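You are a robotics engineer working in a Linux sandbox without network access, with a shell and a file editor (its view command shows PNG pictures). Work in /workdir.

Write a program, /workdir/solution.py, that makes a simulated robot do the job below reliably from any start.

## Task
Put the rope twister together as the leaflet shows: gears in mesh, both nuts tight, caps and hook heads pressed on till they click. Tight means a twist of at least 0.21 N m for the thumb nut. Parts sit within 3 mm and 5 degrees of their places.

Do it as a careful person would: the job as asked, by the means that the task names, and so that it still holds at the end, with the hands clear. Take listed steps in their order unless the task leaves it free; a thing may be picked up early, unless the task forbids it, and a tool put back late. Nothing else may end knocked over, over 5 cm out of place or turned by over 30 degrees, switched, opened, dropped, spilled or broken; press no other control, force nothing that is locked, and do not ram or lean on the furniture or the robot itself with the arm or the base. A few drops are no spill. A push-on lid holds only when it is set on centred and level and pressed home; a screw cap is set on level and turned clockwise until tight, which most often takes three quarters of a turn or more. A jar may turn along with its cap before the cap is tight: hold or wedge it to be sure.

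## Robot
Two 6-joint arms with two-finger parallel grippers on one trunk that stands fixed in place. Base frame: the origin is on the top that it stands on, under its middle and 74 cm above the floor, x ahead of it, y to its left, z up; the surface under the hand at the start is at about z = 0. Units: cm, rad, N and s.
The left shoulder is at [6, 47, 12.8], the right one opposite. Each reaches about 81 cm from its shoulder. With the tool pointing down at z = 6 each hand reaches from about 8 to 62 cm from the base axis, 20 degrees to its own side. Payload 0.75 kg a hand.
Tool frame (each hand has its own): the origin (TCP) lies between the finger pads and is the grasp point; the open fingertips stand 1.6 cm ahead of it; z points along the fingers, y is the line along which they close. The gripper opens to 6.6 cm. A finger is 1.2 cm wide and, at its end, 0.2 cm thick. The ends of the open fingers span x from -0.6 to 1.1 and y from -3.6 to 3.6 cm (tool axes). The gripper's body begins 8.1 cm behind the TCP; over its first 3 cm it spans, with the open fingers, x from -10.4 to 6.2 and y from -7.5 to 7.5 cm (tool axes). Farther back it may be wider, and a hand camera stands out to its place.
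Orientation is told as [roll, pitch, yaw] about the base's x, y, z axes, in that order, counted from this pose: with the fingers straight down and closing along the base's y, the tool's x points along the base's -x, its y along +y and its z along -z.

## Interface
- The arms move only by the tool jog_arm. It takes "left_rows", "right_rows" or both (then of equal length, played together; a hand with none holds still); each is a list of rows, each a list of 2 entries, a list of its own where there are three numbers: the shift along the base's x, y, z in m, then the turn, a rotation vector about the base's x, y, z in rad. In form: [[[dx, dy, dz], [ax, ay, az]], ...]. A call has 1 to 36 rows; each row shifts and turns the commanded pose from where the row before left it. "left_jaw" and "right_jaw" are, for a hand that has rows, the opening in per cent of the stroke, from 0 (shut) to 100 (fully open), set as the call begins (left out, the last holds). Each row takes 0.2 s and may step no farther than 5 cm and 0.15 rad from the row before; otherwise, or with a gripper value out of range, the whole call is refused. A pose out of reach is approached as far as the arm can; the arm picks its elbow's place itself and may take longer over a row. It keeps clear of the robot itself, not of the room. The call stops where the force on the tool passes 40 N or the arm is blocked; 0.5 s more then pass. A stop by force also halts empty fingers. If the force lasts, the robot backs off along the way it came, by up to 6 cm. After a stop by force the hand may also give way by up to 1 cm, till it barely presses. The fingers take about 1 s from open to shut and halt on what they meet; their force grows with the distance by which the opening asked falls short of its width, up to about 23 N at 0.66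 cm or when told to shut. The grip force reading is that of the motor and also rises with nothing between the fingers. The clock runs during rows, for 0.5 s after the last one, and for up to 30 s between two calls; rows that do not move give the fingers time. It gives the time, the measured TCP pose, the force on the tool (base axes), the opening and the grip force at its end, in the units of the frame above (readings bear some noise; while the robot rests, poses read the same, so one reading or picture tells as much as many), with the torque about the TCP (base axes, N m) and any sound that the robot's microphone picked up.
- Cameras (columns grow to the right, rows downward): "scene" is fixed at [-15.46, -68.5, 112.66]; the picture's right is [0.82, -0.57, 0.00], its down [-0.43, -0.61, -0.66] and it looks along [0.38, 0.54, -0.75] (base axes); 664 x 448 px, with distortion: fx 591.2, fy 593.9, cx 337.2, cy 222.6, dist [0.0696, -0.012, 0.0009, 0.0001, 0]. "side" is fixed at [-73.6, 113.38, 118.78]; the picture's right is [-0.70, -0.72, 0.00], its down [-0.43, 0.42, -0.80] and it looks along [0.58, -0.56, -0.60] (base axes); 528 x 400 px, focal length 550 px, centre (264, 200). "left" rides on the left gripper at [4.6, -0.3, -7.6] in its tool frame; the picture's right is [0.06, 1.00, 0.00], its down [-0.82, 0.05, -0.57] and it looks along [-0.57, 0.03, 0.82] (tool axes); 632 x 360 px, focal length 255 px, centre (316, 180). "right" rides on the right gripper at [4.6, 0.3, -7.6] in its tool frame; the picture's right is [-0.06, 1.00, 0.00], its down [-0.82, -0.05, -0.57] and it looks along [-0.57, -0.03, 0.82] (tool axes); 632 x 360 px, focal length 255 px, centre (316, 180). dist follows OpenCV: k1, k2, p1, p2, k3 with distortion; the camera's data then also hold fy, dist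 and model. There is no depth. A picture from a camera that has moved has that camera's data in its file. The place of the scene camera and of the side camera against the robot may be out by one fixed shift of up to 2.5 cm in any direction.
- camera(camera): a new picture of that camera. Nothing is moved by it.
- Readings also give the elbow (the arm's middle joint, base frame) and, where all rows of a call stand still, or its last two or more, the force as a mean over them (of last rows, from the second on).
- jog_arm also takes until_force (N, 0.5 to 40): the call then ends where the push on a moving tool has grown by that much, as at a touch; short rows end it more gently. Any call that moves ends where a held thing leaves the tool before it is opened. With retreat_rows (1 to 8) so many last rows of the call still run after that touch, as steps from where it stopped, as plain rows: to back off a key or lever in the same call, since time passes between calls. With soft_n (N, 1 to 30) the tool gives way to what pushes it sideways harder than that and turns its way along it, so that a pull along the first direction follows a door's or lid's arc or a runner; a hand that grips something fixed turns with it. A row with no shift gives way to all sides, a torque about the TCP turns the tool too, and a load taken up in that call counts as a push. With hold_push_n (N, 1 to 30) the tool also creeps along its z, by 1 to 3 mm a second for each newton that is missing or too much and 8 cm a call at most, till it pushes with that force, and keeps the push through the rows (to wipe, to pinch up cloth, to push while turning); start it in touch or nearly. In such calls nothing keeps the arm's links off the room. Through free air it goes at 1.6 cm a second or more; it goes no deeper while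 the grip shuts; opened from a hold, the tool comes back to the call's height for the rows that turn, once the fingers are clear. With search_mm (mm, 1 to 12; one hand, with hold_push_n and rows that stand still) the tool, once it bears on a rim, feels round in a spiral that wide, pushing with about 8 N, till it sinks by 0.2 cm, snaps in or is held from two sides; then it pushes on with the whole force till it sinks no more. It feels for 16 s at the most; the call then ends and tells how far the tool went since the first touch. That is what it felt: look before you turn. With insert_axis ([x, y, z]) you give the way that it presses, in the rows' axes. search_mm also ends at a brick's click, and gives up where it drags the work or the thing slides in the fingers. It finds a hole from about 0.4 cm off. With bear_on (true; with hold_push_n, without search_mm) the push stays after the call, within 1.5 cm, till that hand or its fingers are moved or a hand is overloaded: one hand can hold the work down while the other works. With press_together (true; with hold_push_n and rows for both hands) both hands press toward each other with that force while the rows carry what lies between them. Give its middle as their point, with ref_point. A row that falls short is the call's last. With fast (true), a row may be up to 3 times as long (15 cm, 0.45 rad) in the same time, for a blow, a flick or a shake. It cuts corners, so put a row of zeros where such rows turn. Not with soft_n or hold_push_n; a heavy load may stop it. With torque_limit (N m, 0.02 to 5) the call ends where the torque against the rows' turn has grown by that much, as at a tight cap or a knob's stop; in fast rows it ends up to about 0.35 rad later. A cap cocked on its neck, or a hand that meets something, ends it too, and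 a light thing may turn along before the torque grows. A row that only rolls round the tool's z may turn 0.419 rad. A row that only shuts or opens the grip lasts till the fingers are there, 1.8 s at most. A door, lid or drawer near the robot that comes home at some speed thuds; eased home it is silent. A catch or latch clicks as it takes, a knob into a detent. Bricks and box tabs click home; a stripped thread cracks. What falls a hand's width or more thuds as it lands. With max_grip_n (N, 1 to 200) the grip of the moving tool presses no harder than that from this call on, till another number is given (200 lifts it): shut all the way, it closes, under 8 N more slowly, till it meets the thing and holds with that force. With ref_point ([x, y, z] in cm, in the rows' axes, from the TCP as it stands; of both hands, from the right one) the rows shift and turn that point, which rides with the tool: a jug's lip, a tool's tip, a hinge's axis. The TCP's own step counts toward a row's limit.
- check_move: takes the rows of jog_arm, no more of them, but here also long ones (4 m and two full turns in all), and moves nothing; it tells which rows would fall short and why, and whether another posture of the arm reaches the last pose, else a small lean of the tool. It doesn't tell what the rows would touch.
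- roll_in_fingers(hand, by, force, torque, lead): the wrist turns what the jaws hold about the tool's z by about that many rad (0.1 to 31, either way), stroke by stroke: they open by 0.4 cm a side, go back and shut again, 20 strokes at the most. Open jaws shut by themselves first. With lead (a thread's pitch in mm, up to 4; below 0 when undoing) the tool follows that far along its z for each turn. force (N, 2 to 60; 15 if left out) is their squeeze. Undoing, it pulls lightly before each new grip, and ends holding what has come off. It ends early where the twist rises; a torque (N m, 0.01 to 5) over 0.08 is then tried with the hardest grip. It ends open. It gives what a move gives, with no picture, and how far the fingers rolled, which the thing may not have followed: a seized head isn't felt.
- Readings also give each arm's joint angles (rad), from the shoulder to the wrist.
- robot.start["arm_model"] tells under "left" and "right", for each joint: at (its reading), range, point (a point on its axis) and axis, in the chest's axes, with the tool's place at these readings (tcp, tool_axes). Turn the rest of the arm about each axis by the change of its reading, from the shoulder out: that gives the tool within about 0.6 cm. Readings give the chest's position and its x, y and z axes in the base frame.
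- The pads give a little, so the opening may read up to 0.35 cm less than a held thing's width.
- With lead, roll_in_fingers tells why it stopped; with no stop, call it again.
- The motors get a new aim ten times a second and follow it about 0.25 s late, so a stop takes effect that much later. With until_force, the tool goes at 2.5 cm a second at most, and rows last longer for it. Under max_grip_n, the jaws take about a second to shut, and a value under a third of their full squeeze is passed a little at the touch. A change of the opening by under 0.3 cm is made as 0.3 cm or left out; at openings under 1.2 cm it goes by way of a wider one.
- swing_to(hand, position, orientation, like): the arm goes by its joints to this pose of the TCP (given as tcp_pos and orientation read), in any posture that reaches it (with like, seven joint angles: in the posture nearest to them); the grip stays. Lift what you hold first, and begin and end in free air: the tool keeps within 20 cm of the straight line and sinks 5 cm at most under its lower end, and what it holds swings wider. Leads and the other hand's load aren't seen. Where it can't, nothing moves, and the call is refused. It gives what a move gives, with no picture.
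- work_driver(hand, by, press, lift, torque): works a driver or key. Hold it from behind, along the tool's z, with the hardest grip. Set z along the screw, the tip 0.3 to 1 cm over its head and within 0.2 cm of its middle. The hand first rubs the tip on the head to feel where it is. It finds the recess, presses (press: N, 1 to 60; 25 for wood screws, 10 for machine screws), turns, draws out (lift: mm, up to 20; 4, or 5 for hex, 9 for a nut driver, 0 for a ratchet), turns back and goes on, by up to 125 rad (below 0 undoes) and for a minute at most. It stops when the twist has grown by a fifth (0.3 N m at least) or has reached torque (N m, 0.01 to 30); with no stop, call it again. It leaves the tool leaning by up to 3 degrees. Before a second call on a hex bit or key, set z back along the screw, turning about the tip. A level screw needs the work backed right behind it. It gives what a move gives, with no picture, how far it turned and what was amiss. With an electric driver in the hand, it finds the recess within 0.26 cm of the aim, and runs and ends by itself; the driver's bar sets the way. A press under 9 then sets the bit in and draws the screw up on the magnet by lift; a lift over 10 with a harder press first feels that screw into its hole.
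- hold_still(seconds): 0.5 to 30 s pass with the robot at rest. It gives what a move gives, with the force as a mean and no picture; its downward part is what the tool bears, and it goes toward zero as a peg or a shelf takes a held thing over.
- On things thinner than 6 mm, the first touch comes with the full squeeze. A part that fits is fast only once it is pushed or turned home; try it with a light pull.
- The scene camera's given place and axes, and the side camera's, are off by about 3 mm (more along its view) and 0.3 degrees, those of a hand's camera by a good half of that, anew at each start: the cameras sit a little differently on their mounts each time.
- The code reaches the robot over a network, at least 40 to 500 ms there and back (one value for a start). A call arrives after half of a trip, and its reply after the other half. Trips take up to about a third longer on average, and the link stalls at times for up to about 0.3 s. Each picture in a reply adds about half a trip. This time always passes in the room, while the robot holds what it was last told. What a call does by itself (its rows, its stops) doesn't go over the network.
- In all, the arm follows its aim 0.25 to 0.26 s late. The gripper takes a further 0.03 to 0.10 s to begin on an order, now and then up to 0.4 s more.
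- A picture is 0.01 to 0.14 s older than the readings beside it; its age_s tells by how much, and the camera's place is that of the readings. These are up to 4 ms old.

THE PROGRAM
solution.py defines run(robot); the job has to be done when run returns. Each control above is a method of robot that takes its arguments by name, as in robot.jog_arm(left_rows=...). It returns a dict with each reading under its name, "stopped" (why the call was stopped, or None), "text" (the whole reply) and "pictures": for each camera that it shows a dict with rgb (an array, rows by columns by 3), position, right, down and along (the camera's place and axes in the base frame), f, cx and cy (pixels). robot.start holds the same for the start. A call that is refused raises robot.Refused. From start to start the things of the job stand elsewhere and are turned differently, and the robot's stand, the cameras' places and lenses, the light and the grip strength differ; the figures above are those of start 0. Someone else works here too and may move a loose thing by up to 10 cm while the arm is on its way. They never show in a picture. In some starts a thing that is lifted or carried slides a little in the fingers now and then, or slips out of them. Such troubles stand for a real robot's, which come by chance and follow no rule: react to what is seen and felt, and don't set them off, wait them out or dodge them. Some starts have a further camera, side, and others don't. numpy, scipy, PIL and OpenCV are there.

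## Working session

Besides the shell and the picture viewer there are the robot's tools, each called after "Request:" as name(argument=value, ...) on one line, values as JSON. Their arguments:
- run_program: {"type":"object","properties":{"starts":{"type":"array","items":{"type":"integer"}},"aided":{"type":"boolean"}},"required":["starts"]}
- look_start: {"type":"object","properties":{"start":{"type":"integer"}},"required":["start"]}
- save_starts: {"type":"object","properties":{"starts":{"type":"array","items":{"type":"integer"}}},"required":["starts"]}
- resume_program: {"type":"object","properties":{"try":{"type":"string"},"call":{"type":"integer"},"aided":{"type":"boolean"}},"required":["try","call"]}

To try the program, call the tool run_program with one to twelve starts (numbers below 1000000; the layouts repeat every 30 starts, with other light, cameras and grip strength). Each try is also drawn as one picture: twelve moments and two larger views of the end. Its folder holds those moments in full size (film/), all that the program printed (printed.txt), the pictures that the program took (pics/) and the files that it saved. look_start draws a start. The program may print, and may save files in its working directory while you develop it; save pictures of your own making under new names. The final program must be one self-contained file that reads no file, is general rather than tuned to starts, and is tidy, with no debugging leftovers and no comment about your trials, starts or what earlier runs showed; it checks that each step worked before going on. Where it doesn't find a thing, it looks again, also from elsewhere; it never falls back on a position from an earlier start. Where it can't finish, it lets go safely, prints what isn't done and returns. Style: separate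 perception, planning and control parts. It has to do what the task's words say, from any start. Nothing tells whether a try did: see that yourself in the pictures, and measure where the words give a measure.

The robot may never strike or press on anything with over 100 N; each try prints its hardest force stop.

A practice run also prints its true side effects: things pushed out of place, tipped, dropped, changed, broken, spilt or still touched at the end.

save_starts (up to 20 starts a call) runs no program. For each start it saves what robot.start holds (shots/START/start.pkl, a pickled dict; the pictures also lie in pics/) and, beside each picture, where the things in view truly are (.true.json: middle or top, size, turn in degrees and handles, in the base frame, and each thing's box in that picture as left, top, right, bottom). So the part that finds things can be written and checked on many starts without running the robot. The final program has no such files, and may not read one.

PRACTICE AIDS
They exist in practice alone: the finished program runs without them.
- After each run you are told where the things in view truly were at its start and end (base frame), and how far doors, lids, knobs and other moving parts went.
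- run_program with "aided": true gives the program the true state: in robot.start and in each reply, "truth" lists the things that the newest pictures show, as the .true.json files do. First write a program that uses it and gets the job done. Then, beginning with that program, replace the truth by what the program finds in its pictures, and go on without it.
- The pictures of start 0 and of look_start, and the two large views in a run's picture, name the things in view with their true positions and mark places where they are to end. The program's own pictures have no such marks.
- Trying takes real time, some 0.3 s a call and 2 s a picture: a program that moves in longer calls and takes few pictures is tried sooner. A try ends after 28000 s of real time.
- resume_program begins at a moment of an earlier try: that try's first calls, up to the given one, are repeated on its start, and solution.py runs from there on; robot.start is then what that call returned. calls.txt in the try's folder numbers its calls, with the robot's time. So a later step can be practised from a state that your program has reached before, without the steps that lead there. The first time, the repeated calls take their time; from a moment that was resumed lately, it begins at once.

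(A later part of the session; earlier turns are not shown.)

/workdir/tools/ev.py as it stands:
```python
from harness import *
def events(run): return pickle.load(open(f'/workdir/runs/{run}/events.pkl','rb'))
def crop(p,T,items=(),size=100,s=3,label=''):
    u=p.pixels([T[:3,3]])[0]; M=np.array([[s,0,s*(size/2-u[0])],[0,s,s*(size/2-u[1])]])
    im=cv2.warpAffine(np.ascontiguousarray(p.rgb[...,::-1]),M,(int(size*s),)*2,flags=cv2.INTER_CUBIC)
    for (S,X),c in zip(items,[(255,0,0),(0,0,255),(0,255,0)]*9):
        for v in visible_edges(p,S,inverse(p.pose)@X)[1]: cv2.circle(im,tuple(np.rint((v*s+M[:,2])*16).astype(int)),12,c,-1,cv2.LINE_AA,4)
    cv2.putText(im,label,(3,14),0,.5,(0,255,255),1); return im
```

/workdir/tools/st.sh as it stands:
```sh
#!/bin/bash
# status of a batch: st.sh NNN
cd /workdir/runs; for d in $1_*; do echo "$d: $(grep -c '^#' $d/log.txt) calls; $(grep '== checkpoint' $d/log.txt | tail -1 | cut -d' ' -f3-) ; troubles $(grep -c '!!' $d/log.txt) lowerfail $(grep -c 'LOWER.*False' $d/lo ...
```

Request:
run_program(starts=[3,4,5,6,7,8,9,10,11,12], aided=true)

```text
start 3: the program ran to its end; ended at 120 s after 82 calls; force stops 0; side effects: none; picture: runs/024_start3/film.png
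truly, at the start (base frame, cm): centre gear middle [2.2, 32.9, 1.7], turned -110.0 degrees; crank gear middle [17.6, -1.3, 3.2], turned -166.0 degrees; horseshoe plate middle [29.8, 49.8, 0.5], turned -142.0 degrees; small gear middle [14.5, 10.5, 2.0], turned 75.0 degrees; small gear middle [39.5, 2.0, 2.0], turned 94.0 degrees; small gear middle [27.6, -10.9, 2.0], turned -167.0 degrees; plate spacer middle [33.1, 31.4, 0.7], turned 29.0 degrees; plate spacer middle [13.3, 33.9, 0.7], turned 126.0 degrees; hook head middle [20.2, 12.0, 2.1], turned -43.0 degrees; hook head middle [20.5, 32.5, 2.1], turned -165.0 degrees; hook head middle [38.7, -10.4, 2.1], turned 96.0 degrees; thumb nut middle [14.8, 17.9, 0.9], turned -124.0 degrees; axle cap middle [26.5, 32.9, 0.8], turned 153.0 degrees; thumb nut middle [17.8, -17.0, 0.9], turned -44.0 degrees; axle cap middle [51.9, -9.2, 0.8], turned -38.0 degrees; dowel blank middle [42.0, -47.7, 2.8], turned -90.0 degrees
truly, at the end (base frame, cm): centre gear middle [2.2, 32.9, 1.7], turned -110.0 degrees; crank gear middle [17.6, -1.3, 3.2], turned -166.0 degrees; horseshoe plate middle [29.8, 49.8, 0.5], turned -142.0 degrees; small gear middle [14.5, 10.5, 2.0], turned 75.0 degrees; small gear middle [39.5, 2.0, 2.0], turned 94.0 degrees; small gear middle [27.6, -10.9, 2.0], turned -167.0 degrees; plate spacer middle [33.1, 31.4, 0.7], turned 29.0 degrees; plate spacer middle [13.3, 33.9, 0.7], turned 126.0 degrees; hook head middle [20.2, 12.0, 2.1], turned -43.0 degrees; hook head middle [20.5, 32.5, 2.1], turned -165.0 degrees; hook head middle [38.7, -10.4, 2.1], turned 96.0 degrees; thumb nut middle [14.8, 17.9, 0.9], turned -124.0 degrees; axle cap middle [26.5, 32.9, 0.8], turned 153.0 degrees; thumb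 nut middle [17.8, -17.0, 0.9], turned -44.0 degrees; axle cap middle [51.9, -9.2, 0.8], turned -38.0 degrees; guide bridge middle [26.5, -25.8, 1.1], turned -90.0 degrees
line 44, in <lambda>
    wrap_(G,'fit_pose',after=lambda r,b,*a,**k:setattr(R,'sup2',max(getattr(R,'sup2',0),r[0].support)))
                                                                ~~~^^^^^^^^^^^^^^^^^^^^^^^^^^^^^^^^^^
TypeError: '>' not supported between instances of 'float' and 'function'

start 4: the program ran to its end; ended at 135 s after 82 calls; force stops 0; side effects: none; picture: runs/024_start4/film.png
truly, at the start (base frame, cm): centre gear middle [21.7, 34.4, 1.7], turned 113.0 degrees; crank gear middle [19.7, 18.6, 3.2], turned 27.0 degrees; horseshoe plate middle [38.2, 34.5, 0.5], turned 79.0 degrees; small gear middle [30.1, -21.2, 2.0], turned 66.0 degrees; small gear middle [54.5, -21.0, 2.0], turned -41.0 degrees; small gear middle [38.8, -5.1, 2.0], turned 105.0 degrees; plate spacer middle [22.4, 10.8, 0.7], turned 74.0 degrees; plate spacer middle [46.5, 21.4, 0.7], turned 109.0 degrees; hook head middle [34.3, 46.9, 2.1], turned 124.0 degrees; hook head middle [25.5, 44.3, 2.1], turned 122.0 degrees; hook head middle [46.9, -6.3, 2.1], turned 17.0 degrees; thumb nut middle [29.1, -8.1, 0.9], turned -53.0 degrees; axle cap middle [47.3, 2.1, 0.8], turned 30.0 degrees; thumb nut middle [20.8, 2.3, 0.9], turned 124.0 degrees; axle cap middle [25.6, -3.5, 0.8], turned 97.0 degrees; dowel blank middle [47.0, -52.7, 2.8], turned -90.0 degrees
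truly, at the end (base frame, cm): centre gear middle [21.7, 34.4, 1.7], turned 113.0 degrees; crank gear middle [19.7, 18.6, 3.2], turned 27.0 degrees; horseshoe plate middle [38.2, 34.5, 0.5], turned 79.0 degrees; small gear middle [30.1, -21.2, 2.0], turned 66.0 degrees; small gear middle [54.5, -21.0, 2.0], turned -41.0 degrees; small gear middle [38.8, -5.1, 2.0], turned 105.0 degrees; plate spacer middle [22.4, 10.8, 0.7], turned 74.0 degrees; plate spacer middle [46.5, 21.4, 0.7], turned 109.0 degrees; hook head middle [34.3, 46.9, 2.1], turned 124.0 degrees; hook head middle [25.5, 44.3, 2.1], turned 122.0 degrees; hook head middle [46.9, -6.3, 2.1], turned 17.0 degrees; thumb nut middle [29.1, -8.1, 0.9], turned -53.0 degrees; axle cap middle [47.3, 2.1, 0.8], turned 30.0 degrees; thumb nut middle [20.8, 2.3, 0.9], turned 124.0 degrees; axle cap middle [25.6, -3.5, 0.8], turned 97.0 degrees; guide bridge middle [31.5, -30.8, 1.1], turned -90.0 degrees
line 44, in <lambda>
    wrap_(G,'fit_pose',after=lambda r,b,*a,**k:setattr(R,'sup2',max(getattr(R,'sup2',0),r[0].support)))
                                                                ~~~^^^^^^^^^^^^^^^^^^^^^^^^^^^^^^^^^^
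TypeError: '>' not supported between instances of 'float' and 'function'

start 5: the program ran to its end; ended at 129 s after 82 calls; force stops 0; side effects: none; picture: runs/024_start5/film.png
truly, at the start (base frame, cm): centre gear middle [23.3, 31.3, 1.7], turned 105.0 degrees; crank gear middle [18.8, -11.7, 3.2], turned 154.0 degrees; horseshoe plate middle [43.5, 33.7, 0.5], turned -90.0 degrees; small gear middle [51.2, -19.8, 2.0], turned -13.0 degrees; small gear middle [16.1, 2.3, 2.0], turned -95.0 degrees; small gear middle [39.4, -14.4, 2.0], turned -130.0 degrees; plate spacer middle [27.5, 43.8, 0.7], turned -35.0 degrees; plate spacer middle [15.5, 27.9, 0.7], turned -78.0 degrees; hook head middle [32.9, 41.9, 2.1], turned 6.0 degrees; hook head middle [47.7, 7.9, 2.1], turned -106.0 degrees; hook head middle [45.1, 22.0, 2.1], turned -26.0 degrees; thumb nut middle [20.4, 17.3, 0.9], turned 175.0 degrees; axle cap middle [28.5, 39.6, 0.8], turned 98.0 degrees; thumb nut middle [38.1, -4.1, 0.9], turned -118.0 degrees; axle cap middle [10.7, 0.8, 0.8], turned 164.0 degrees; dowel blank middle [47.0, -52.7, 2.8], turned -90.0 degrees
truly, at the end (base frame, cm): centre gear middle [23.3, 31.3, 1.7], turned 105.0 degrees; crank gear middle [18.8, -11.7, 3.2], turned 154.0 degrees; horseshoe plate middle [43.5, 33.7, 0.5], turned -90.0 degrees; small gear middle [51.2, -19.8, 2.0], turned -13.0 degrees; small gear middle [16.1, 2.3, 2.0], turned -95.0 degrees; small gear middle [39.4, -14.4, 2.0], turned -130.0 degrees; plate spacer middle [27.5, 43.8, 0.7], turned -35.0 degrees; plate spacer middle [15.5, 27.9, 0.7], turned -78.0 degrees; hook head middle [32.9, 41.9, 2.1], turned 6.0 degrees; hook head middle [47.7, 7.9,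 2.1], turned -106.0 degrees; hook head middle [45.1, 22.0, 2.1], turned -26.0 degrees; thumb nut middle [20.4, 17.3, 0.9], turned 175.0 degrees; axle cap middle [28.5, 39.6, 0.8], turned 98.0 degrees; thumb nut middle [38.1, -4.1, 0.9], turned -118.0 degrees; axle cap middle [10.7, 0.8, 0.8], turned 164.0 degrees; guide bridge middle [31.5, -30.8, 1.1], turned -90.0 degrees
line 44, in <lambda>
    wrap_(G,'fit_pose',after=lambda r,b,*a,**k:setattr(R,'sup2',max(getattr(R,'sup2',0),r[0].support)))
                                                                ~~~^^^^^^^^^^^^^^^^^^^^^^^^^^^^^^^^^^
TypeError: '>' not supported between instances of 'float' and 'function'

start 6: the program ran to its end; ended at 145 s after 82 calls; force stops 0; side effects: none; picture: runs/024_start6/film.png
truly, at the start (base frame, cm): centre gear middle [21.3, 37.4, 1.7], turned 155.0 degrees; crank gear middle [15.8, 17.3, 3.2], turned 69.0 degrees; horseshoe plate middle [41.2, 35.0, 0.5], turned -92.0 degrees; small gear middle [38.0, -22.1, 2.0], turned -51.0 degrees; small gear middle [25.9, -4.9, 2.0], turned -10.0 degrees; small gear middle [18.4, 6.3, 2.0], turned -1.0 degrees; plate spacer middle [30.6, 45.7, 0.7], turned 150.0 degrees; plate spacer middle [27.2, 25.3, 0.7], turned -145.0 degrees; hook head middle [46.2, 4.6, 2.1], turned -159.0 degrees; hook head middle [29.1, 36.0, 2.1], turned -177.0 degrees; hook head middle [26.1, 0.4, 2.1], turned -111.0 degrees; thumb nut middle [21.3, 0.5, 0.9], turned -94.0 degrees; axle cap middle [33.3, -0.1, 0.8], turned -164.0 degrees; thumb nut middle [36.7, -6.5, 0.9], turned -137.0 degrees; axle cap middle [41.7, -6.5, 0.8], turned 180.0 degrees; dowel blank middle [47.0, -52.7, 2.8], turned -90.0 degrees
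truly, at the end (base frame, cm): centre gear middle [21.3, 37.4, 1.7], turned 155.0 degrees; crank gear middle [15.8, 17.3, 3.2], turned 69.0 degrees; horseshoe plate middle [41.2, 35.0, 0.5], turned -92.0 degrees; small gear middle [38.0, -22.1, 2.0], turned -51.0 degrees; small gear middle [25.9, -4.9, 2.0], turned -10.0 degrees; small gear middle [18.4, 6.3, 2.0], turned -1.0 degrees; plate spacer middle [30.6, 45.7, 0.7], turned 150.0 degrees; plate spacer middle [27.2, 25.3, 0.7], turned -145.0 degrees; hook head middle [46.2, 4.6, 2.1], turned -159.0 degrees; hook head middle [29.1, 36.0, 2.1], turned -177.0 degrees; hook head middle [26.1, 0.4, 2.1], turned -111.0 degrees; thumb nut middle [21.3, 0.5, 0.9], turned -94.0 degrees; axle cap middle [33.3, -0.1, 0.8], turned -164.0 degrees; thumb nut middle [36.7, -6.5, 0.9], turned -137.0 degrees; axle cap middle [41.7, -6.5, 0.8], turned 180.0 degrees; guide bridge middle [31.5, -30.8, 1.1], turned -90.0 degrees
line 44, in <lambda>
    wrap_(G,'fit_pose',after=lambda r,b,*a,**k:setattr(R,'sup2',max(getattr(R,'sup2',0),r[0].support)))
                                                                ~~~^^^^^^^^^^^^^^^^^^^^^^^^^^^^^^^^^^
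TypeError: '>' not supported between instances of 'float' and 'function'

start 7: the program ran to its end; ended at 133 s after 82 calls; force stops 0; side effects: none; picture: runs/024_start7/film.png
truly, at the start (base frame, cm): centre gear middle [15.3, 32.8, 1.7], turned 100.0 degrees; crank gear middle [25.1, -4.9, 3.2], turned 139.0 degrees; horseshoe plate middle [40.9, 35.2, 0.5], turned -83.0 degrees; small gear middle [22.6, 18.1, 2.0], turned -51.0 degrees; small gear middle [42.5, -18.4, 2.0], turned -105.0 degrees; small gear middle [57.4, -16.9, 2.0], turned 102.0 degrees; plate spacer middle [17.2, 10.3, 0.7], turned 116.0 degrees; plate spacer middle [11.5, 11.5, 0.7], turned -41.0 degrees; hook head middle [45.4, 23.4, 2.1], turned -80.0 degrees; hook head middle [24.5, 38.4, 2.1], turned 155.0 degrees; hook head middle [41.6, -2.2, 2.1], turned -18.0 degrees; thumb nut middle [31.4, -14.6, 0.9], turned -34.0 degrees; axle cap middle [52.1, -14.5, 0.8], turned -86.0 degrees; thumb nut middle [41.8, -11.9, 0.9], turned -82.0 degrees; axle cap middle [37.5, -7.1, 0.8], turned 124.0 degrees; dowel blank middle [47.0, -52.7, 2.8], turned -90.0 degrees
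truly, at the end (base frame, cm): centre gear middle [15.3, 32.8, 1.7], turned 100.0 degrees; crank gear middle [25.1, -4.9, 3.2], turned 139.0 degrees; horseshoe plate middle [40.9, 35.2, 0.5], turned -83.0 degrees; small gear middle [22.6, 18.1, 2.0], turned -51.0 degrees; small gear middle [42.5, -18.4, 2.0], turned -105.0 degrees; small gear middle [57.4, -16.9, 2.0], turned 102.0 degrees; plate spacer middle [17.2, 10.3, 0.7], turned 116.0 degrees; plate spacer middle [11.5, 11.5, 0.7], turned -41.0 degrees; hook head middle [45.4, 23.4, 2.1], turned -80.0 degrees; hook head middle [24.5, 38.4, 2.1], turned 155.0 degrees; hook head middle [41.6, -2.2, 2.1], turned -18.0 degrees; thumb nut middle [31.4, -14.6, 0.9], turned -34.0 degrees; axle cap middle [52.1, -14.5, 0.8], turned -86.0 degrees; thumb nut middle [41.8, -11.9, 0.9], turned -82.0 degrees; axle cap middle [37.5, -7.1, 0.8], turned 124.0 degrees; guide bridge middle [31.5, -30.8, 1.1], turned -90.0 degrees
line 44, in <lambda>
    wrap_(G,'fit_pose',after=lambda r,b,*a,**k:setattr(R,'sup2',max(getattr(R,'sup2',0),r[0].support)))
                                                                ~~~^^^^^^^^^^^^^^^^^^^^^^^^^^^^^^^^^^
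TypeError: '>' not supported between instances of 'float' and 'function'

start 8: the program ran to its end; ended at 141 s after 82 calls; force stops 0; side effects: none; picture: runs/024_start8/film.png
truly, at the start (base frame, cm): centre gear middle [22.5, 27.2, 1.7], turned -126.0 degrees; crank gear middle [23.9, -2.2, 3.2], turned 138.0 degrees; horseshoe plate middle [44.5, 40.3, 0.5], turned 133.0 degrees; small gear middle [29.2, -11.9, 2.0], turned 68.0 degrees; small gear middle [42.3, -14.1, 2.0], turned 41.0 degrees; small gear middle [32.9, -20.9, 2.0], turned 111.0 degrees; plate spacer middle [8.0, 33.5, 0.7], turned -172.0 degrees; plate spacer middle [22.8, 16.6, 0.7], turned -171.0 degrees; hook head middle [30.9, 33.6, 2.1], turned -178.0 degrees; hook head middle [32.0, 26.7, 2.1], turned -148.0 degrees; hook head middle [42.1, -2.1, 2.1], turned -3.0 degrees; thumb nut middle [37.9, -4.4, 0.9], turned -9.0 degrees; axle cap middle [35.9, -14.6, 0.8], turned 167.0 degrees; thumb nut middle [18.2, 13.6, 0.9], turned -164.0 degrees; axle cap middle [13.2, -2.4, 0.8], turned 118.0 degrees; dowel blank middle [47.0, -52.7, 2.8], turned -90.0 degrees
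truly, at the end (base frame, cm): centre gear middle [22.5, 27.2, 1.7], turned -126.0 degrees; crank gear middle [23.9, -2.2, 3.2], turned 138.0 degrees; horseshoe plate middle [44.5, 40.3, 0.5], turned 133.0 degrees; small gear middle [29.2, -11.9, 2.0], turned 68.0 degrees; small gear middle [42.3, -14.1, 2.0], turned 41.0 degrees; small gear middle [32.9, -20.9, 2.0], turned 111.0 degrees; plate spacer middle [8.0, 33.5, 0.7], turned -172.0 degrees; plate spacer middle [22.8, 16.6, 0.7], turned -171.0 degrees; hook head middle [30.9, 33.6, 2.1], turned -178.0 degrees; hook head middle [32.0, 26.7, 2.1], turned -148.0 degrees; hook head middle [42.1, -2.1, 2.1], turned -3.0 degrees; thumb nut middle [37.9, -4.4, 0.9], turned -9.0 degrees; axle cap middle [35.9, -14.6, 0.8], turned 167.0 degrees; thumb nut middle [18.2, 13.6, 0.9], turned -164.0 degrees; axle cap middle [13.2, -2.4, 0.8], turned 118.0 degrees; guide bridge middle [31.5, -30.8, 1.1], turned -90.0 degrees
line 44, in <lambda>
    wrap_(G,'fit_pose',after=lambda r,b,*a,**k:setattr(R,'sup2',max(getattr(R,'sup2',0),r[0].support)))
                                                                ~~~^^^^^^^^^^^^^^^^^^^^^^^^^^^^^^^^^^
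TypeError: '>' not supported between instances of 'float' and 'function'

start 9: the program ran to its end; ended at 138 s after 82 calls; force stops 0; side effects: none; picture: runs/024_start9/film.png
truly, at the start (base frame, cm): centre gear middle [14.6, 24.8, 1.7], turned 32.0 degrees; crank gear middle [40.0, -9.6, 3.2], turned -142.0 degrees; horseshoe plate middle [22.5, 43.2, 0.5], turned 98.0 degrees; small gear middle [37.5, -20.7, 2.0], turned 108.0 degrees; small gear middle [28.7, -4.0, 2.0], turned 69.0 degrees; small gear middle [30.5, -19.2, 2.0], turned 3.0 degrees; plate spacer middle [25.9, 33.6, 0.7], turned 105.0 degrees; plate spacer middle [47.1, 13.0, 0.7], turned -71.0 degrees; hook head middle [35.0, 32.9, 2.1], turned 174.0 degrees; hook head middle [43.2, 42.8, 2.1], turned -118.0 degrees; hook head middle [48.2, -10.7, 2.1], turned 11.0 degrees; thumb nut middle [16.1, 13.3, 0.9], turned 52.0 degrees; axle cap middle [46.5, 1.6, 0.8], turned 137.0 degrees; thumb nut middle [24.0, 16.3, 0.9], turned 154.0 degrees; axle cap middle [22.9, 2.8, 0.8], turned 72.0 degrees; dowel blank middle [47.0, -52.7, 2.8], turned -90.0 degrees
truly, at the end (base frame, cm): centre gear middle [14.6, 24.8, 1.7], turned 32.0 degrees; crank gear middle [40.0, -9.6, 3.2], turned -142.0 degrees; horseshoe plate middle [22.5, 43.2, 0.5], turned 98.0 degrees; small gear middle [37.5, -20.7, 2.0], turned 108.0 degrees; small gear middle [28.7, -4.0, 2.0], turned 69.0 degrees; small gear middle [30.5, -19.2, 2.0], turned 3.0 degrees; plate spacer middle [25.9, 33.6, 0.7], turned 105.0 degrees; plate spacer middle [47.1, 13.0, 0.7], turned -71.0 degrees; hook head middle [35.0, 32.9, 2.1], turned 174.0 degrees; hook head middle [43.2, 42.8, 2.1], turned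 -118.0 degrees; hook head middle [48.2, -10.7, 2.1], turned 11.0 degrees; thumb nut middle [16.1, 13.3, 0.9], turned 52.0 degrees; axle cap middle [46.5, 1.6, 0.8], turned 137.0 degrees; thumb nut middle [24.0, 16.3, 0.9], turned 154.0 degrees; axle cap middle [22.9, 2.8, 0.8], turned 72.0 degrees; guide bridge middle [31.5, -30.8, 1.1], turned -90.0 degrees
line 44, in <lambda>
    wrap_(G,'fit_pose',after=lambda r,b,*a,**k:setattr(R,'sup2',max(getattr(R,'sup2',0),r[0].support)))
                                                                ~~~^^^^^^^^^^^^^^^^^^^^^^^^^^^^^^^^^^
TypeError: '>' not supported between instances of 'float' and 'function'

start 10: the program ran to its end; ended at 133 s after 82 calls; force stops 0; side effects: none; picture: runs/024_start10/film.png
truly, at the start (base frame, cm): centre gear middle [37.3, 32.8, 1.7], turned 131.0 degrees; crank gear middle [13.8, -11.7, 3.2], turned -30.0 degrees; horseshoe plate middle [37.0, 47.3, 0.5], turned -1.0 degrees; small gear middle [9.9, 17.5, 2.0], turned 112.0 degrees; small gear middle [24.1, -5.6, 2.0], turned -55.0 degrees; small gear middle [15.1, 8.9, 2.0], turned -107.0 degrees; plate spacer middle [13.3, 26.6, 0.7], turned -108.0 degrees; plate spacer middle [18.9, 43.7, 0.7], turned -125.0 degrees; hook head middle [17.3, 15.5, 2.1], turned 120.0 degrees; hook head middle [36.1, -0.6, 2.1], turned -174.0 degrees; hook head middle [24.9, -14.0, 2.1], turned 140.0 degrees; thumb nut middle [44.9, -15.3, 0.9], turned -42.0 degrees; axle cap middle [32.2, -14.0, 0.8], turned -133.0 degrees; thumb nut middle [37.2, -6.2, 0.9], turned -27.0 degrees; axle cap middle [38.7, 4.9, 0.8], turned -120.0 degrees; dowel blank middle [42.0, -47.7, 2.8], turned -90.0 degrees
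truly, at the end (base frame, cm): centre gear middle [37.3, 32.8, 1.7], turned 131.0 degrees; crank gear middle [13.8, -11.7, 3.2], turned -30.0 degrees; horseshoe plate middle [37.0, 47.3, 0.5], turned -1.0 degrees; small gear middle [9.9, 17.5, 2.0], turned 112.0 degrees; small gear middle [24.1, -5.6, 2.0], turned -55.0 degrees; small gear middle [15.1, 8.9, 2.0], turned -107.0 degrees; plate spacer middle [13.3, 26.6, 0.7], turned -108.0 degrees; plate spacer middle [18.9, 43.7, 0.7], turned -125.0 degrees; hook head middle [17.3, 15.5, 2.1], turned 120.0 degrees; hook head middle [36.1, -0.6, 2.1], turned -174.0 degrees; hook head middle [24.9, -14.0, 2.1], turned 140.0 degrees; thumb nut middle [44.9, -15.3, 0.9], turned -42.0 degrees; axle cap middle [32.2, -14.0, 0.8], turned -133.0 degrees; thumb nut middle [37.2, -6.2, 0.9], turned -27.0 degrees; axle cap middle [38.7, 4.9, 0.8], turned -120.0 degrees; guide bridge middle [26.5, -25.8, 1.1], turned -90.0 degrees
line 44, in <lambda>
    wrap_(G,'fit_pose',after=lambda r,b,*a,**k:setattr(R,'sup2',max(getattr(R,'sup2',0),r[0].support)))
                                                                ~~~^^^^^^^^^^^^^^^^^^^^^^^^^^^^^^^^^^
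TypeError: '>' not supported between instances of 'float' and 'function'

start 11: the program ran to its end; ended at 135 s after 82 calls; force stops 0; side effects: none; picture: runs/024_start11/film.png
truly, at the start (base frame, cm): centre gear middle [25.3, 39.6, 1.7], turned -53.0 degrees; crank gear middle [44.4, 28.5, 3.2], turned 67.0 degrees; horseshoe plate middle [49.6, 46.7, 0.5], turned 107.0 degrees; small gear middle [32.1, -20.9, 2.0], turned 96.0 degrees; small gear middle [21.0, -10.4, 2.0], turned -178.0 degrees; small gear middle [46.2, -12.4, 2.0], turned -111.0 degrees; plate spacer middle [8.4, 34.7, 0.7], turned 69.0 degrees; plate spacer middle [47.6, 13.9, 0.7], turned 173.0 degrees; hook head middle [17.1, 16.5, 2.1], turned -1.0 degrees; hook head middle [15.0, 9.7, 2.1], turned -168.0 degrees; hook head middle [16.3, -0.8, 2.1], turned -24.0 degrees; thumb nut middle [21.0, 5.4, 0.9], turned -56.0 degrees; axle cap middle [46.9, -17.3, 0.8], turned -87.0 degrees; thumb nut middle [48.2, -5.2, 0.9], turned 151.0 degrees; axle cap middle [58.1, -14.1, 0.8], turned -113.0 degrees; guide bridge middle [31.5, -30.8, 1.1], turned -90.0 degrees
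truly, at the end (base frame, cm): centre gear middle [25.3, 39.6, 1.7], turned -53.0 degrees; crank gear middle [44.4, 28.5, 3.2], turned 67.0 degrees; horseshoe plate middle [49.6, 46.7, 0.5], turned 107.0 degrees; small gear middle [32.1, -20.9, 2.0], turned 96.0 degrees; small gear middle [21.0, -10.4, 2.0], turned -178.0 degrees; small gear middle [46.2, -12.4, 2.0], turned -111.0 degrees; plate spacer middle [8.4, 34.7, 0.7], turned 69.0 degrees; plate spacer middle [47.6, 13.9, 0.7], turned 173.0 degrees; hook head middle [17.1, 16.5, 2.1], turned -1.0 degrees; hook head middle [15.0, 9.7, 2.1], turned -168.0 degrees; hook head middle [16.3, -0.8, 2.1], turned -24.0 degrees; thumb nut middle [21.0, 5.4, 0.9], turned -56.0 degrees; axle cap middle [46.9, -17.3, 0.8], turned -87.0 degrees; thumb nut middle [48.2, -5.2, 0.9], turned 151.0 degrees; axle cap middle [58.1, -14.1, 0.8], turned -113.0 degrees; guide bridge middle [31.5, -30.8, 1.1], turned -90.0 degrees
line 44, in <lambda>
    wrap_(G,'fit_pose',after=lambda r,b,*a,**k:setattr(R,'sup2',max(getattr(R,'sup2',0),r[0].support)))
                                                                ~~~^^^^^^^^^^^^^^^^^^^^^^^^^^^^^^^^^^
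TypeError: '>' not supported between instances of 'float' and 'function'

start 12: the program ran to its end; ended at 143 s after 82 calls; force stops 0; side effects: none; picture: runs/024_start12/film.png
truly, at the start (base frame, cm): centre gear middle [20.3, 8.9, 1.7], turned -37.0 degrees; crank gear middle [25.1, -5.1, 3.2], turned 173.0 degrees; horseshoe plate middle [37.3, 39.2, 0.5], turned -126.0 degrees; small gear middle [51.6, -21.1, 2.0], turned 135.0 degrees; small gear middle [43.8, -4.8, 2.0], turned -154.0 degrees; small gear middle [46.8, 25.7, 2.0], turned -123.0 degrees; plate spacer middle [20.0, 21.9, 0.7], turned -61.0 degrees; plate spacer middle [36.8, 26.4, 0.7], turned 143.0 degrees; hook head middle [12.7, 28.7, 2.1], turned 107.0 degrees; hook head middle [46.0, 14.7, 2.1], turned -101.0 degrees; hook head middle [15.7, 20.2, 2.1], turned -112.0 degrees; thumb nut middle [29.1, -13.3, 0.9], turned -172.0 degrees; axle cap middle [47.7, 2.3, 0.8], turned -104.0 degrees; thumb nut middle [16.2, -7.5, 0.9], turned -42.0 degrees; axle cap middle [40.8, -22.3, 0.8], turned -166.0 degrees; guide bridge middle [31.5, -30.7, 1.1], turned -90.0 degrees
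truly, at the end (base frame, cm): centre gear middle [20.3, 8.9, 1.7], turned -37.0 degrees; crank gear middle [25.1, -5.1, 3.2], turned 173.0 degrees; horseshoe plate middle [37.3, 39.2, 0.5], turned -126.0 degrees; small gear middle [51.6, -21.1, 2.0], turned 135.0 degrees; small gear middle [43.8, -4.8, 2.0], turned -154.0 degrees; small gear middle [46.8, 25.7, 2.0], turned -123.0 degrees; plate spacer middle [20.0, 21.9, 0.7], turned -61.0 degrees; plate spacer middle [36.8, 26.4, 0.7], turned 143.0 degrees; hook head middle [12.7, 28.7, 2.1], turned 107.0 degrees; hook head middle [46.0, 14.7, 2.1], turned -101.0 degrees; hook head middle [15.7, 20.2, 2.1], turned -112.0 degrees; thumb nut middle [29.1, -13.3, 0.9], turned -172.0 degrees; axle cap middle [47.7, 2.3, 0.8], turned -104.0 degrees; thumb nut middle [16.2, -7.5, 0.9], turned -42.0 degrees; axle cap middle [40.8, -22.3, 0.8], turned -166.0 degrees; guide bridge middle [31.5, -30.7, 1.1], turned -90.0 degrees
line 44, in <lambda>
    wrap_(G,'fit_pose',after=lambda r,b,*a,**k:setattr(R,'sup2',max(getattr(R,'sup2',0),r[0].support)))
                                                                ~~~^^^^^^^^^^^^^^^^^^^^^^^^^^^^^^^^^^
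TypeError: '>' not supported between instances of 'float' and 'function'
```

```bash
cd /workdir; tools/st.sh 024
```

```text
024_start10: 44 calls;  ; troubles 0 lowerfail 0 stocks 0 1
024_start11: 44 calls;  ; troubles 0 lowerfail 0 stocks 0 1
024_start12: 44 calls;  ; troubles 0 lowerfail 0 stocks 0 1
024_start3: 44 calls;  ; troubles 0 lowerfail 0 stocks 0 1
024_start4: 44 calls;  ; troubles 0 lowerfail 0 stocks 0 1
024_start5: 44 calls;  ; troubles 0 lowerfail 0 stocks 0 1
024_start6: 44 calls;  ; troubles 0 lowerfail 0 stocks 0 1
024_start7: 44 calls;  ; troubles 0 lowerfail 0 stocks 0 1
024_start8: 44 calls;  ; troubles 0 lowerfail 0 stocks 0 1
024_start9: 44 calls;  ; troubles 0 lowerfail 0 stocks 0 1
```

```bash
cd /workdir; wc -l src/*.py tools/*.py; cat tools/tracing.py; cat solution.py
```

```text
   103 src/a_geometry.py
   232 src/b_models.py
   220 src/c_edges.py
   208 src/d_arm_model.py
   129 src/e_bench.py
   127 src/f_parts.py
   111 src/g_watch.py
   282 src/h_plan.py
   173 src/m_arm.py
   357 src/p_control.py
    64 tools/ba_plate.py
    30 tools/calib.py
     7 tools/core.py
    20 tools/cover.py
    13 tools/data.py
    18 tools/dbg.py
    26 tools/det0.py
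    24 tools/det1.py
    21 tools/det2.py
    12 tools/det3.py
    32 tools/dev.py
    41 tools/ed.py
     8 tools/ev.py
    55 tools/exp.py
    50 tools/fingers.py
    68 tools/harness.py
    41 tools/ident.py
    31 tools/ident2.py
    40 tools/ident3.py
    37 tools/kin.py
    18 tools/mont.py
    22 tools/plan0.py
     5 tools/prof.py
    44 tools/refit.py
    48 tools/shapefit.py
    63 tools/tracing.py
     7 tools/truth.py
     5 tools/wire1.py
    21 tools/wirefit.py
  2813 total
from harness import *
import functools
TN={'spacer':'plate spacer'}
def fmt(T): return '[%.2f %.2f %.2f] yaw %.0f tilt %.1f'%(*T[:3,3],np.degrees(yaw_of(T)),np.degrees(tilt_of(T)))
def mm(e): return '(%s|%s)'%(' '.join('%.1f'%(10*v) for v in e[:3]),' '.join('%.0f'%(1e3*v) for v in e[3:]))
def instrument(R):
    def truth(kind,T):
        c=[t for t in (R.truth or []) if t['name']==TN.get(kind.name,kind.name)]
        if not c: return ''
        t=min(c,key=lambda t:norm(np.array(t['centre'][:2])-T[:2,3])); return 'TRUE %s yaw %s tilt %s'%(t['centre'],t.get('yaw'),t.get('tilt'))
    def wrap_(owner,name,after=None,before=None):
        f=owner[name] if isinstance(owner,dict) else getattr(owner,name)
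        @functools.wraps(f)
        def g(*a,**k):
            b=before(*a,**k) if before else None
            r=f(*a,**k)
            if after: after(r,b,*a,**k)
            return r
        if isinstance(owner,dict): owner[name]=g
        else: setattr(owner,name,g)
    G=vars(core); S=R.say; R.events=[]
    def ev(tag,**k): R.events.append(dict(tag=tag,n=R.n,truth=R.truth,**k))
    def tinit(s,*a): Exception.__init__(s,*a); S('!! TROUBLE',*a)
    Trouble.__init__=tinit
    wrap_(G,'search_standing',after=lambda r,b,*a,**k:setattr(R,'sup',r[0].support if r else 0))
    wrap_(G,'find_again',before=lambda t,*a:t.pose,after=lambda r,b,t,p,*a:(S('  again',r,'%.2f'%R.sup,fmt(t.pose),mm(difference(t.pose,b)),truth(t.kind,t.pose)),ev('again',kind=t.kind.name,pose=t.pose,ok=r)))
    wrap_(G,'pinched',after=lambda r,b,t,tool,p:(S('  pinched',mm(difference(r,t.pose))),ev('pinched',kind=t.kind.name,pose=r,before=t.pose,tool=tool)))
    wrap_(Load,'__init__',after=lambda r,b,s,*a:S('  load %.0f'%s.amount,s.pose[:3,3].round(2),'bias',mm(difference(s.look,s.pose))))
    wrap_(Load,'fit',after=lambda r,b,s,*a:setattr(R,'sup',r[0]))
    wrap_(Load,'follow',before=lambda s,p:s.pose,after=lambda r,b,s,p:(S('  follow',r,'%.2f'%(R.sup/s.amount),mm(difference(s.pose,b)),fmt(p.pose@inverse(s.mount)@s.pose),truth(s.kind,p.pose@inverse(s.mount)@s.pose)),ev('follow',kind=s.kind.name,pose=p.pose@inverse(s.mount)@s.pose,ok=r)))
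    wrap_(Bench,'sight_base',before=lambda s,c,p,*a:p.pose,after=lambda r,b,s,c,p,*a:r and S('  sight',p.hand[0],mm(difference(p.pose,b))))
    wrap_(Bench,'take_stock',after=lambda r,b,s,*a:S('STOCK missing',{k.name:n for k,n in s.missing().items() if n},'leaflet',s.leaflet is not None and s.leaflet[:2,3],' '.join('%s%s'%(t.kind.name[:2],t.xy.round().astype(int)) for t in s.loose)))
    wrap_(Handler,'pick',before=lambda s,g:S('PICK',g.thing.kind.name,g.arm.hand,fmt(g.thing.pose),'lean %.2f cost %.1f'%(tilt_of(-g.hold),g.cost),'' if g.spot is None else 'spot '+fmt(g.spot)))
    wrap_(Handler,'set_down',before=lambda s,a,spot:S('SETDOWN',fmt(spot)))
    wrap_(Assembler,'line_up',after=lambda r,b,s,seat,t,f:S('  lined',f,mm(difference(s.fitter.held,raised(r,seat.entry-seat.home+.5)))) or setattr(R,'target',r))
    wrap_(Assembler,'lower',after=lambda r,b,s,seat:S('LOWER',seat.kind.name,r,'h %.2f'%(s.height()-seat.rest),mm(difference(s.fitter.held,R.target))))
    wrap_(Assembler,'press',after=lambda r,b,s:S('PRESS',r,s.fitter.reply['left_force']))
    wrap_(Wire,'yaw',after=lambda r,b,s,p,h:S('  wire %.0f'%np.degrees(r),truth(HOOK,h)))
    def rolled(r,b,s,*a,**k):
        S('  roll J6 %.2f twist %.2f op %.2f'%(s.joints[5],s.twist,s.opening),'lag %.0f'%(1e3*(s.command[5]-s.joints[5])))
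        if getattr(R,'peek',0) and (r or abs(a[1])<.1): R.camera(camera='scene'); S('    ',truth(NUT,s.tool))
    wrap_(Arm,'roll',after=rolled)
    wrap_(Assembler,'tighten',after=lambda r,b,s:S('TIGHTEN',r))
    wrap_(G,'fit_pose',after=lambda r,b,*a,**k:setattr(R,'sup2',max(getattr(R,'sup2',0),r[0].support)))
    wrap_(G,'find_on_pin',before=lambda *a:setattr(R,'sup2',0))
    wrap_(Arm,'run_in',after=lambda r,b,s,g:S('   miss',mm(difference(s.tool,g)),'%.2f'%s.calibration.stretch(g)))
    wrap_(Arm,'descend',after=lambda r,b,s,g:S('   descended',mm(difference(s.tool,g)),'%.2f'%s.calibration.stretch(g)))
    wrap_(Assembler,'inspect',after=lambda r,b,s,seat:(S('INSPECT',seat.kind.name,'none' if r[0] is None else 'h %.2f tilt %.1f'%(r[0][2,3]-BASE_TOP-seat.home,np.degrees(tilt_of(r[0]))),'%.2f'%R.sup2,truth(seat.kind,seat_pose(seat,s.bench))),ev('inspect',kind=seat.kind.name,pose=r[0],base=s.bench.base,seat=SEATS.index(seat))))
    wrap_(Assembler,'fill',after=lambda r,b,s,seat:checkpoint(s,R,'filled %d %s'%(len(s.bench.fitted),seat.kind.name)))
    wrap_(Assembler,'prepare',after=lambda r,b,s:checkpoint(s,R,'prepared'))
def traced(resume=None,peek=0,upto=None):
    def go(robot):
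        def main(R):
            instrument(R); R.peek=peek
            if upto: core.SEATS=SEATS[:upto]
            if resume:
                a=undump('/workdir/runs/%s/ck/%d.pkl'%resume,R)
                Assembler.__init__=lambda s,robot:s.__dict__.update(a.__dict__)
                Assembler.assemble=lambda s:[s.fill(seat) for seat in core.SEATS[len(s.bench.fitted):]]
            try: core.run(R)
            finally: pickle.dump(R.events,open('events.pkl','wb'))
        guarded(main,robot,resume[1] if resume else 0)
    return go
import sys; sys.path.insert(0,'/workdir/tools')
from tracing import traced
run=traced()
```

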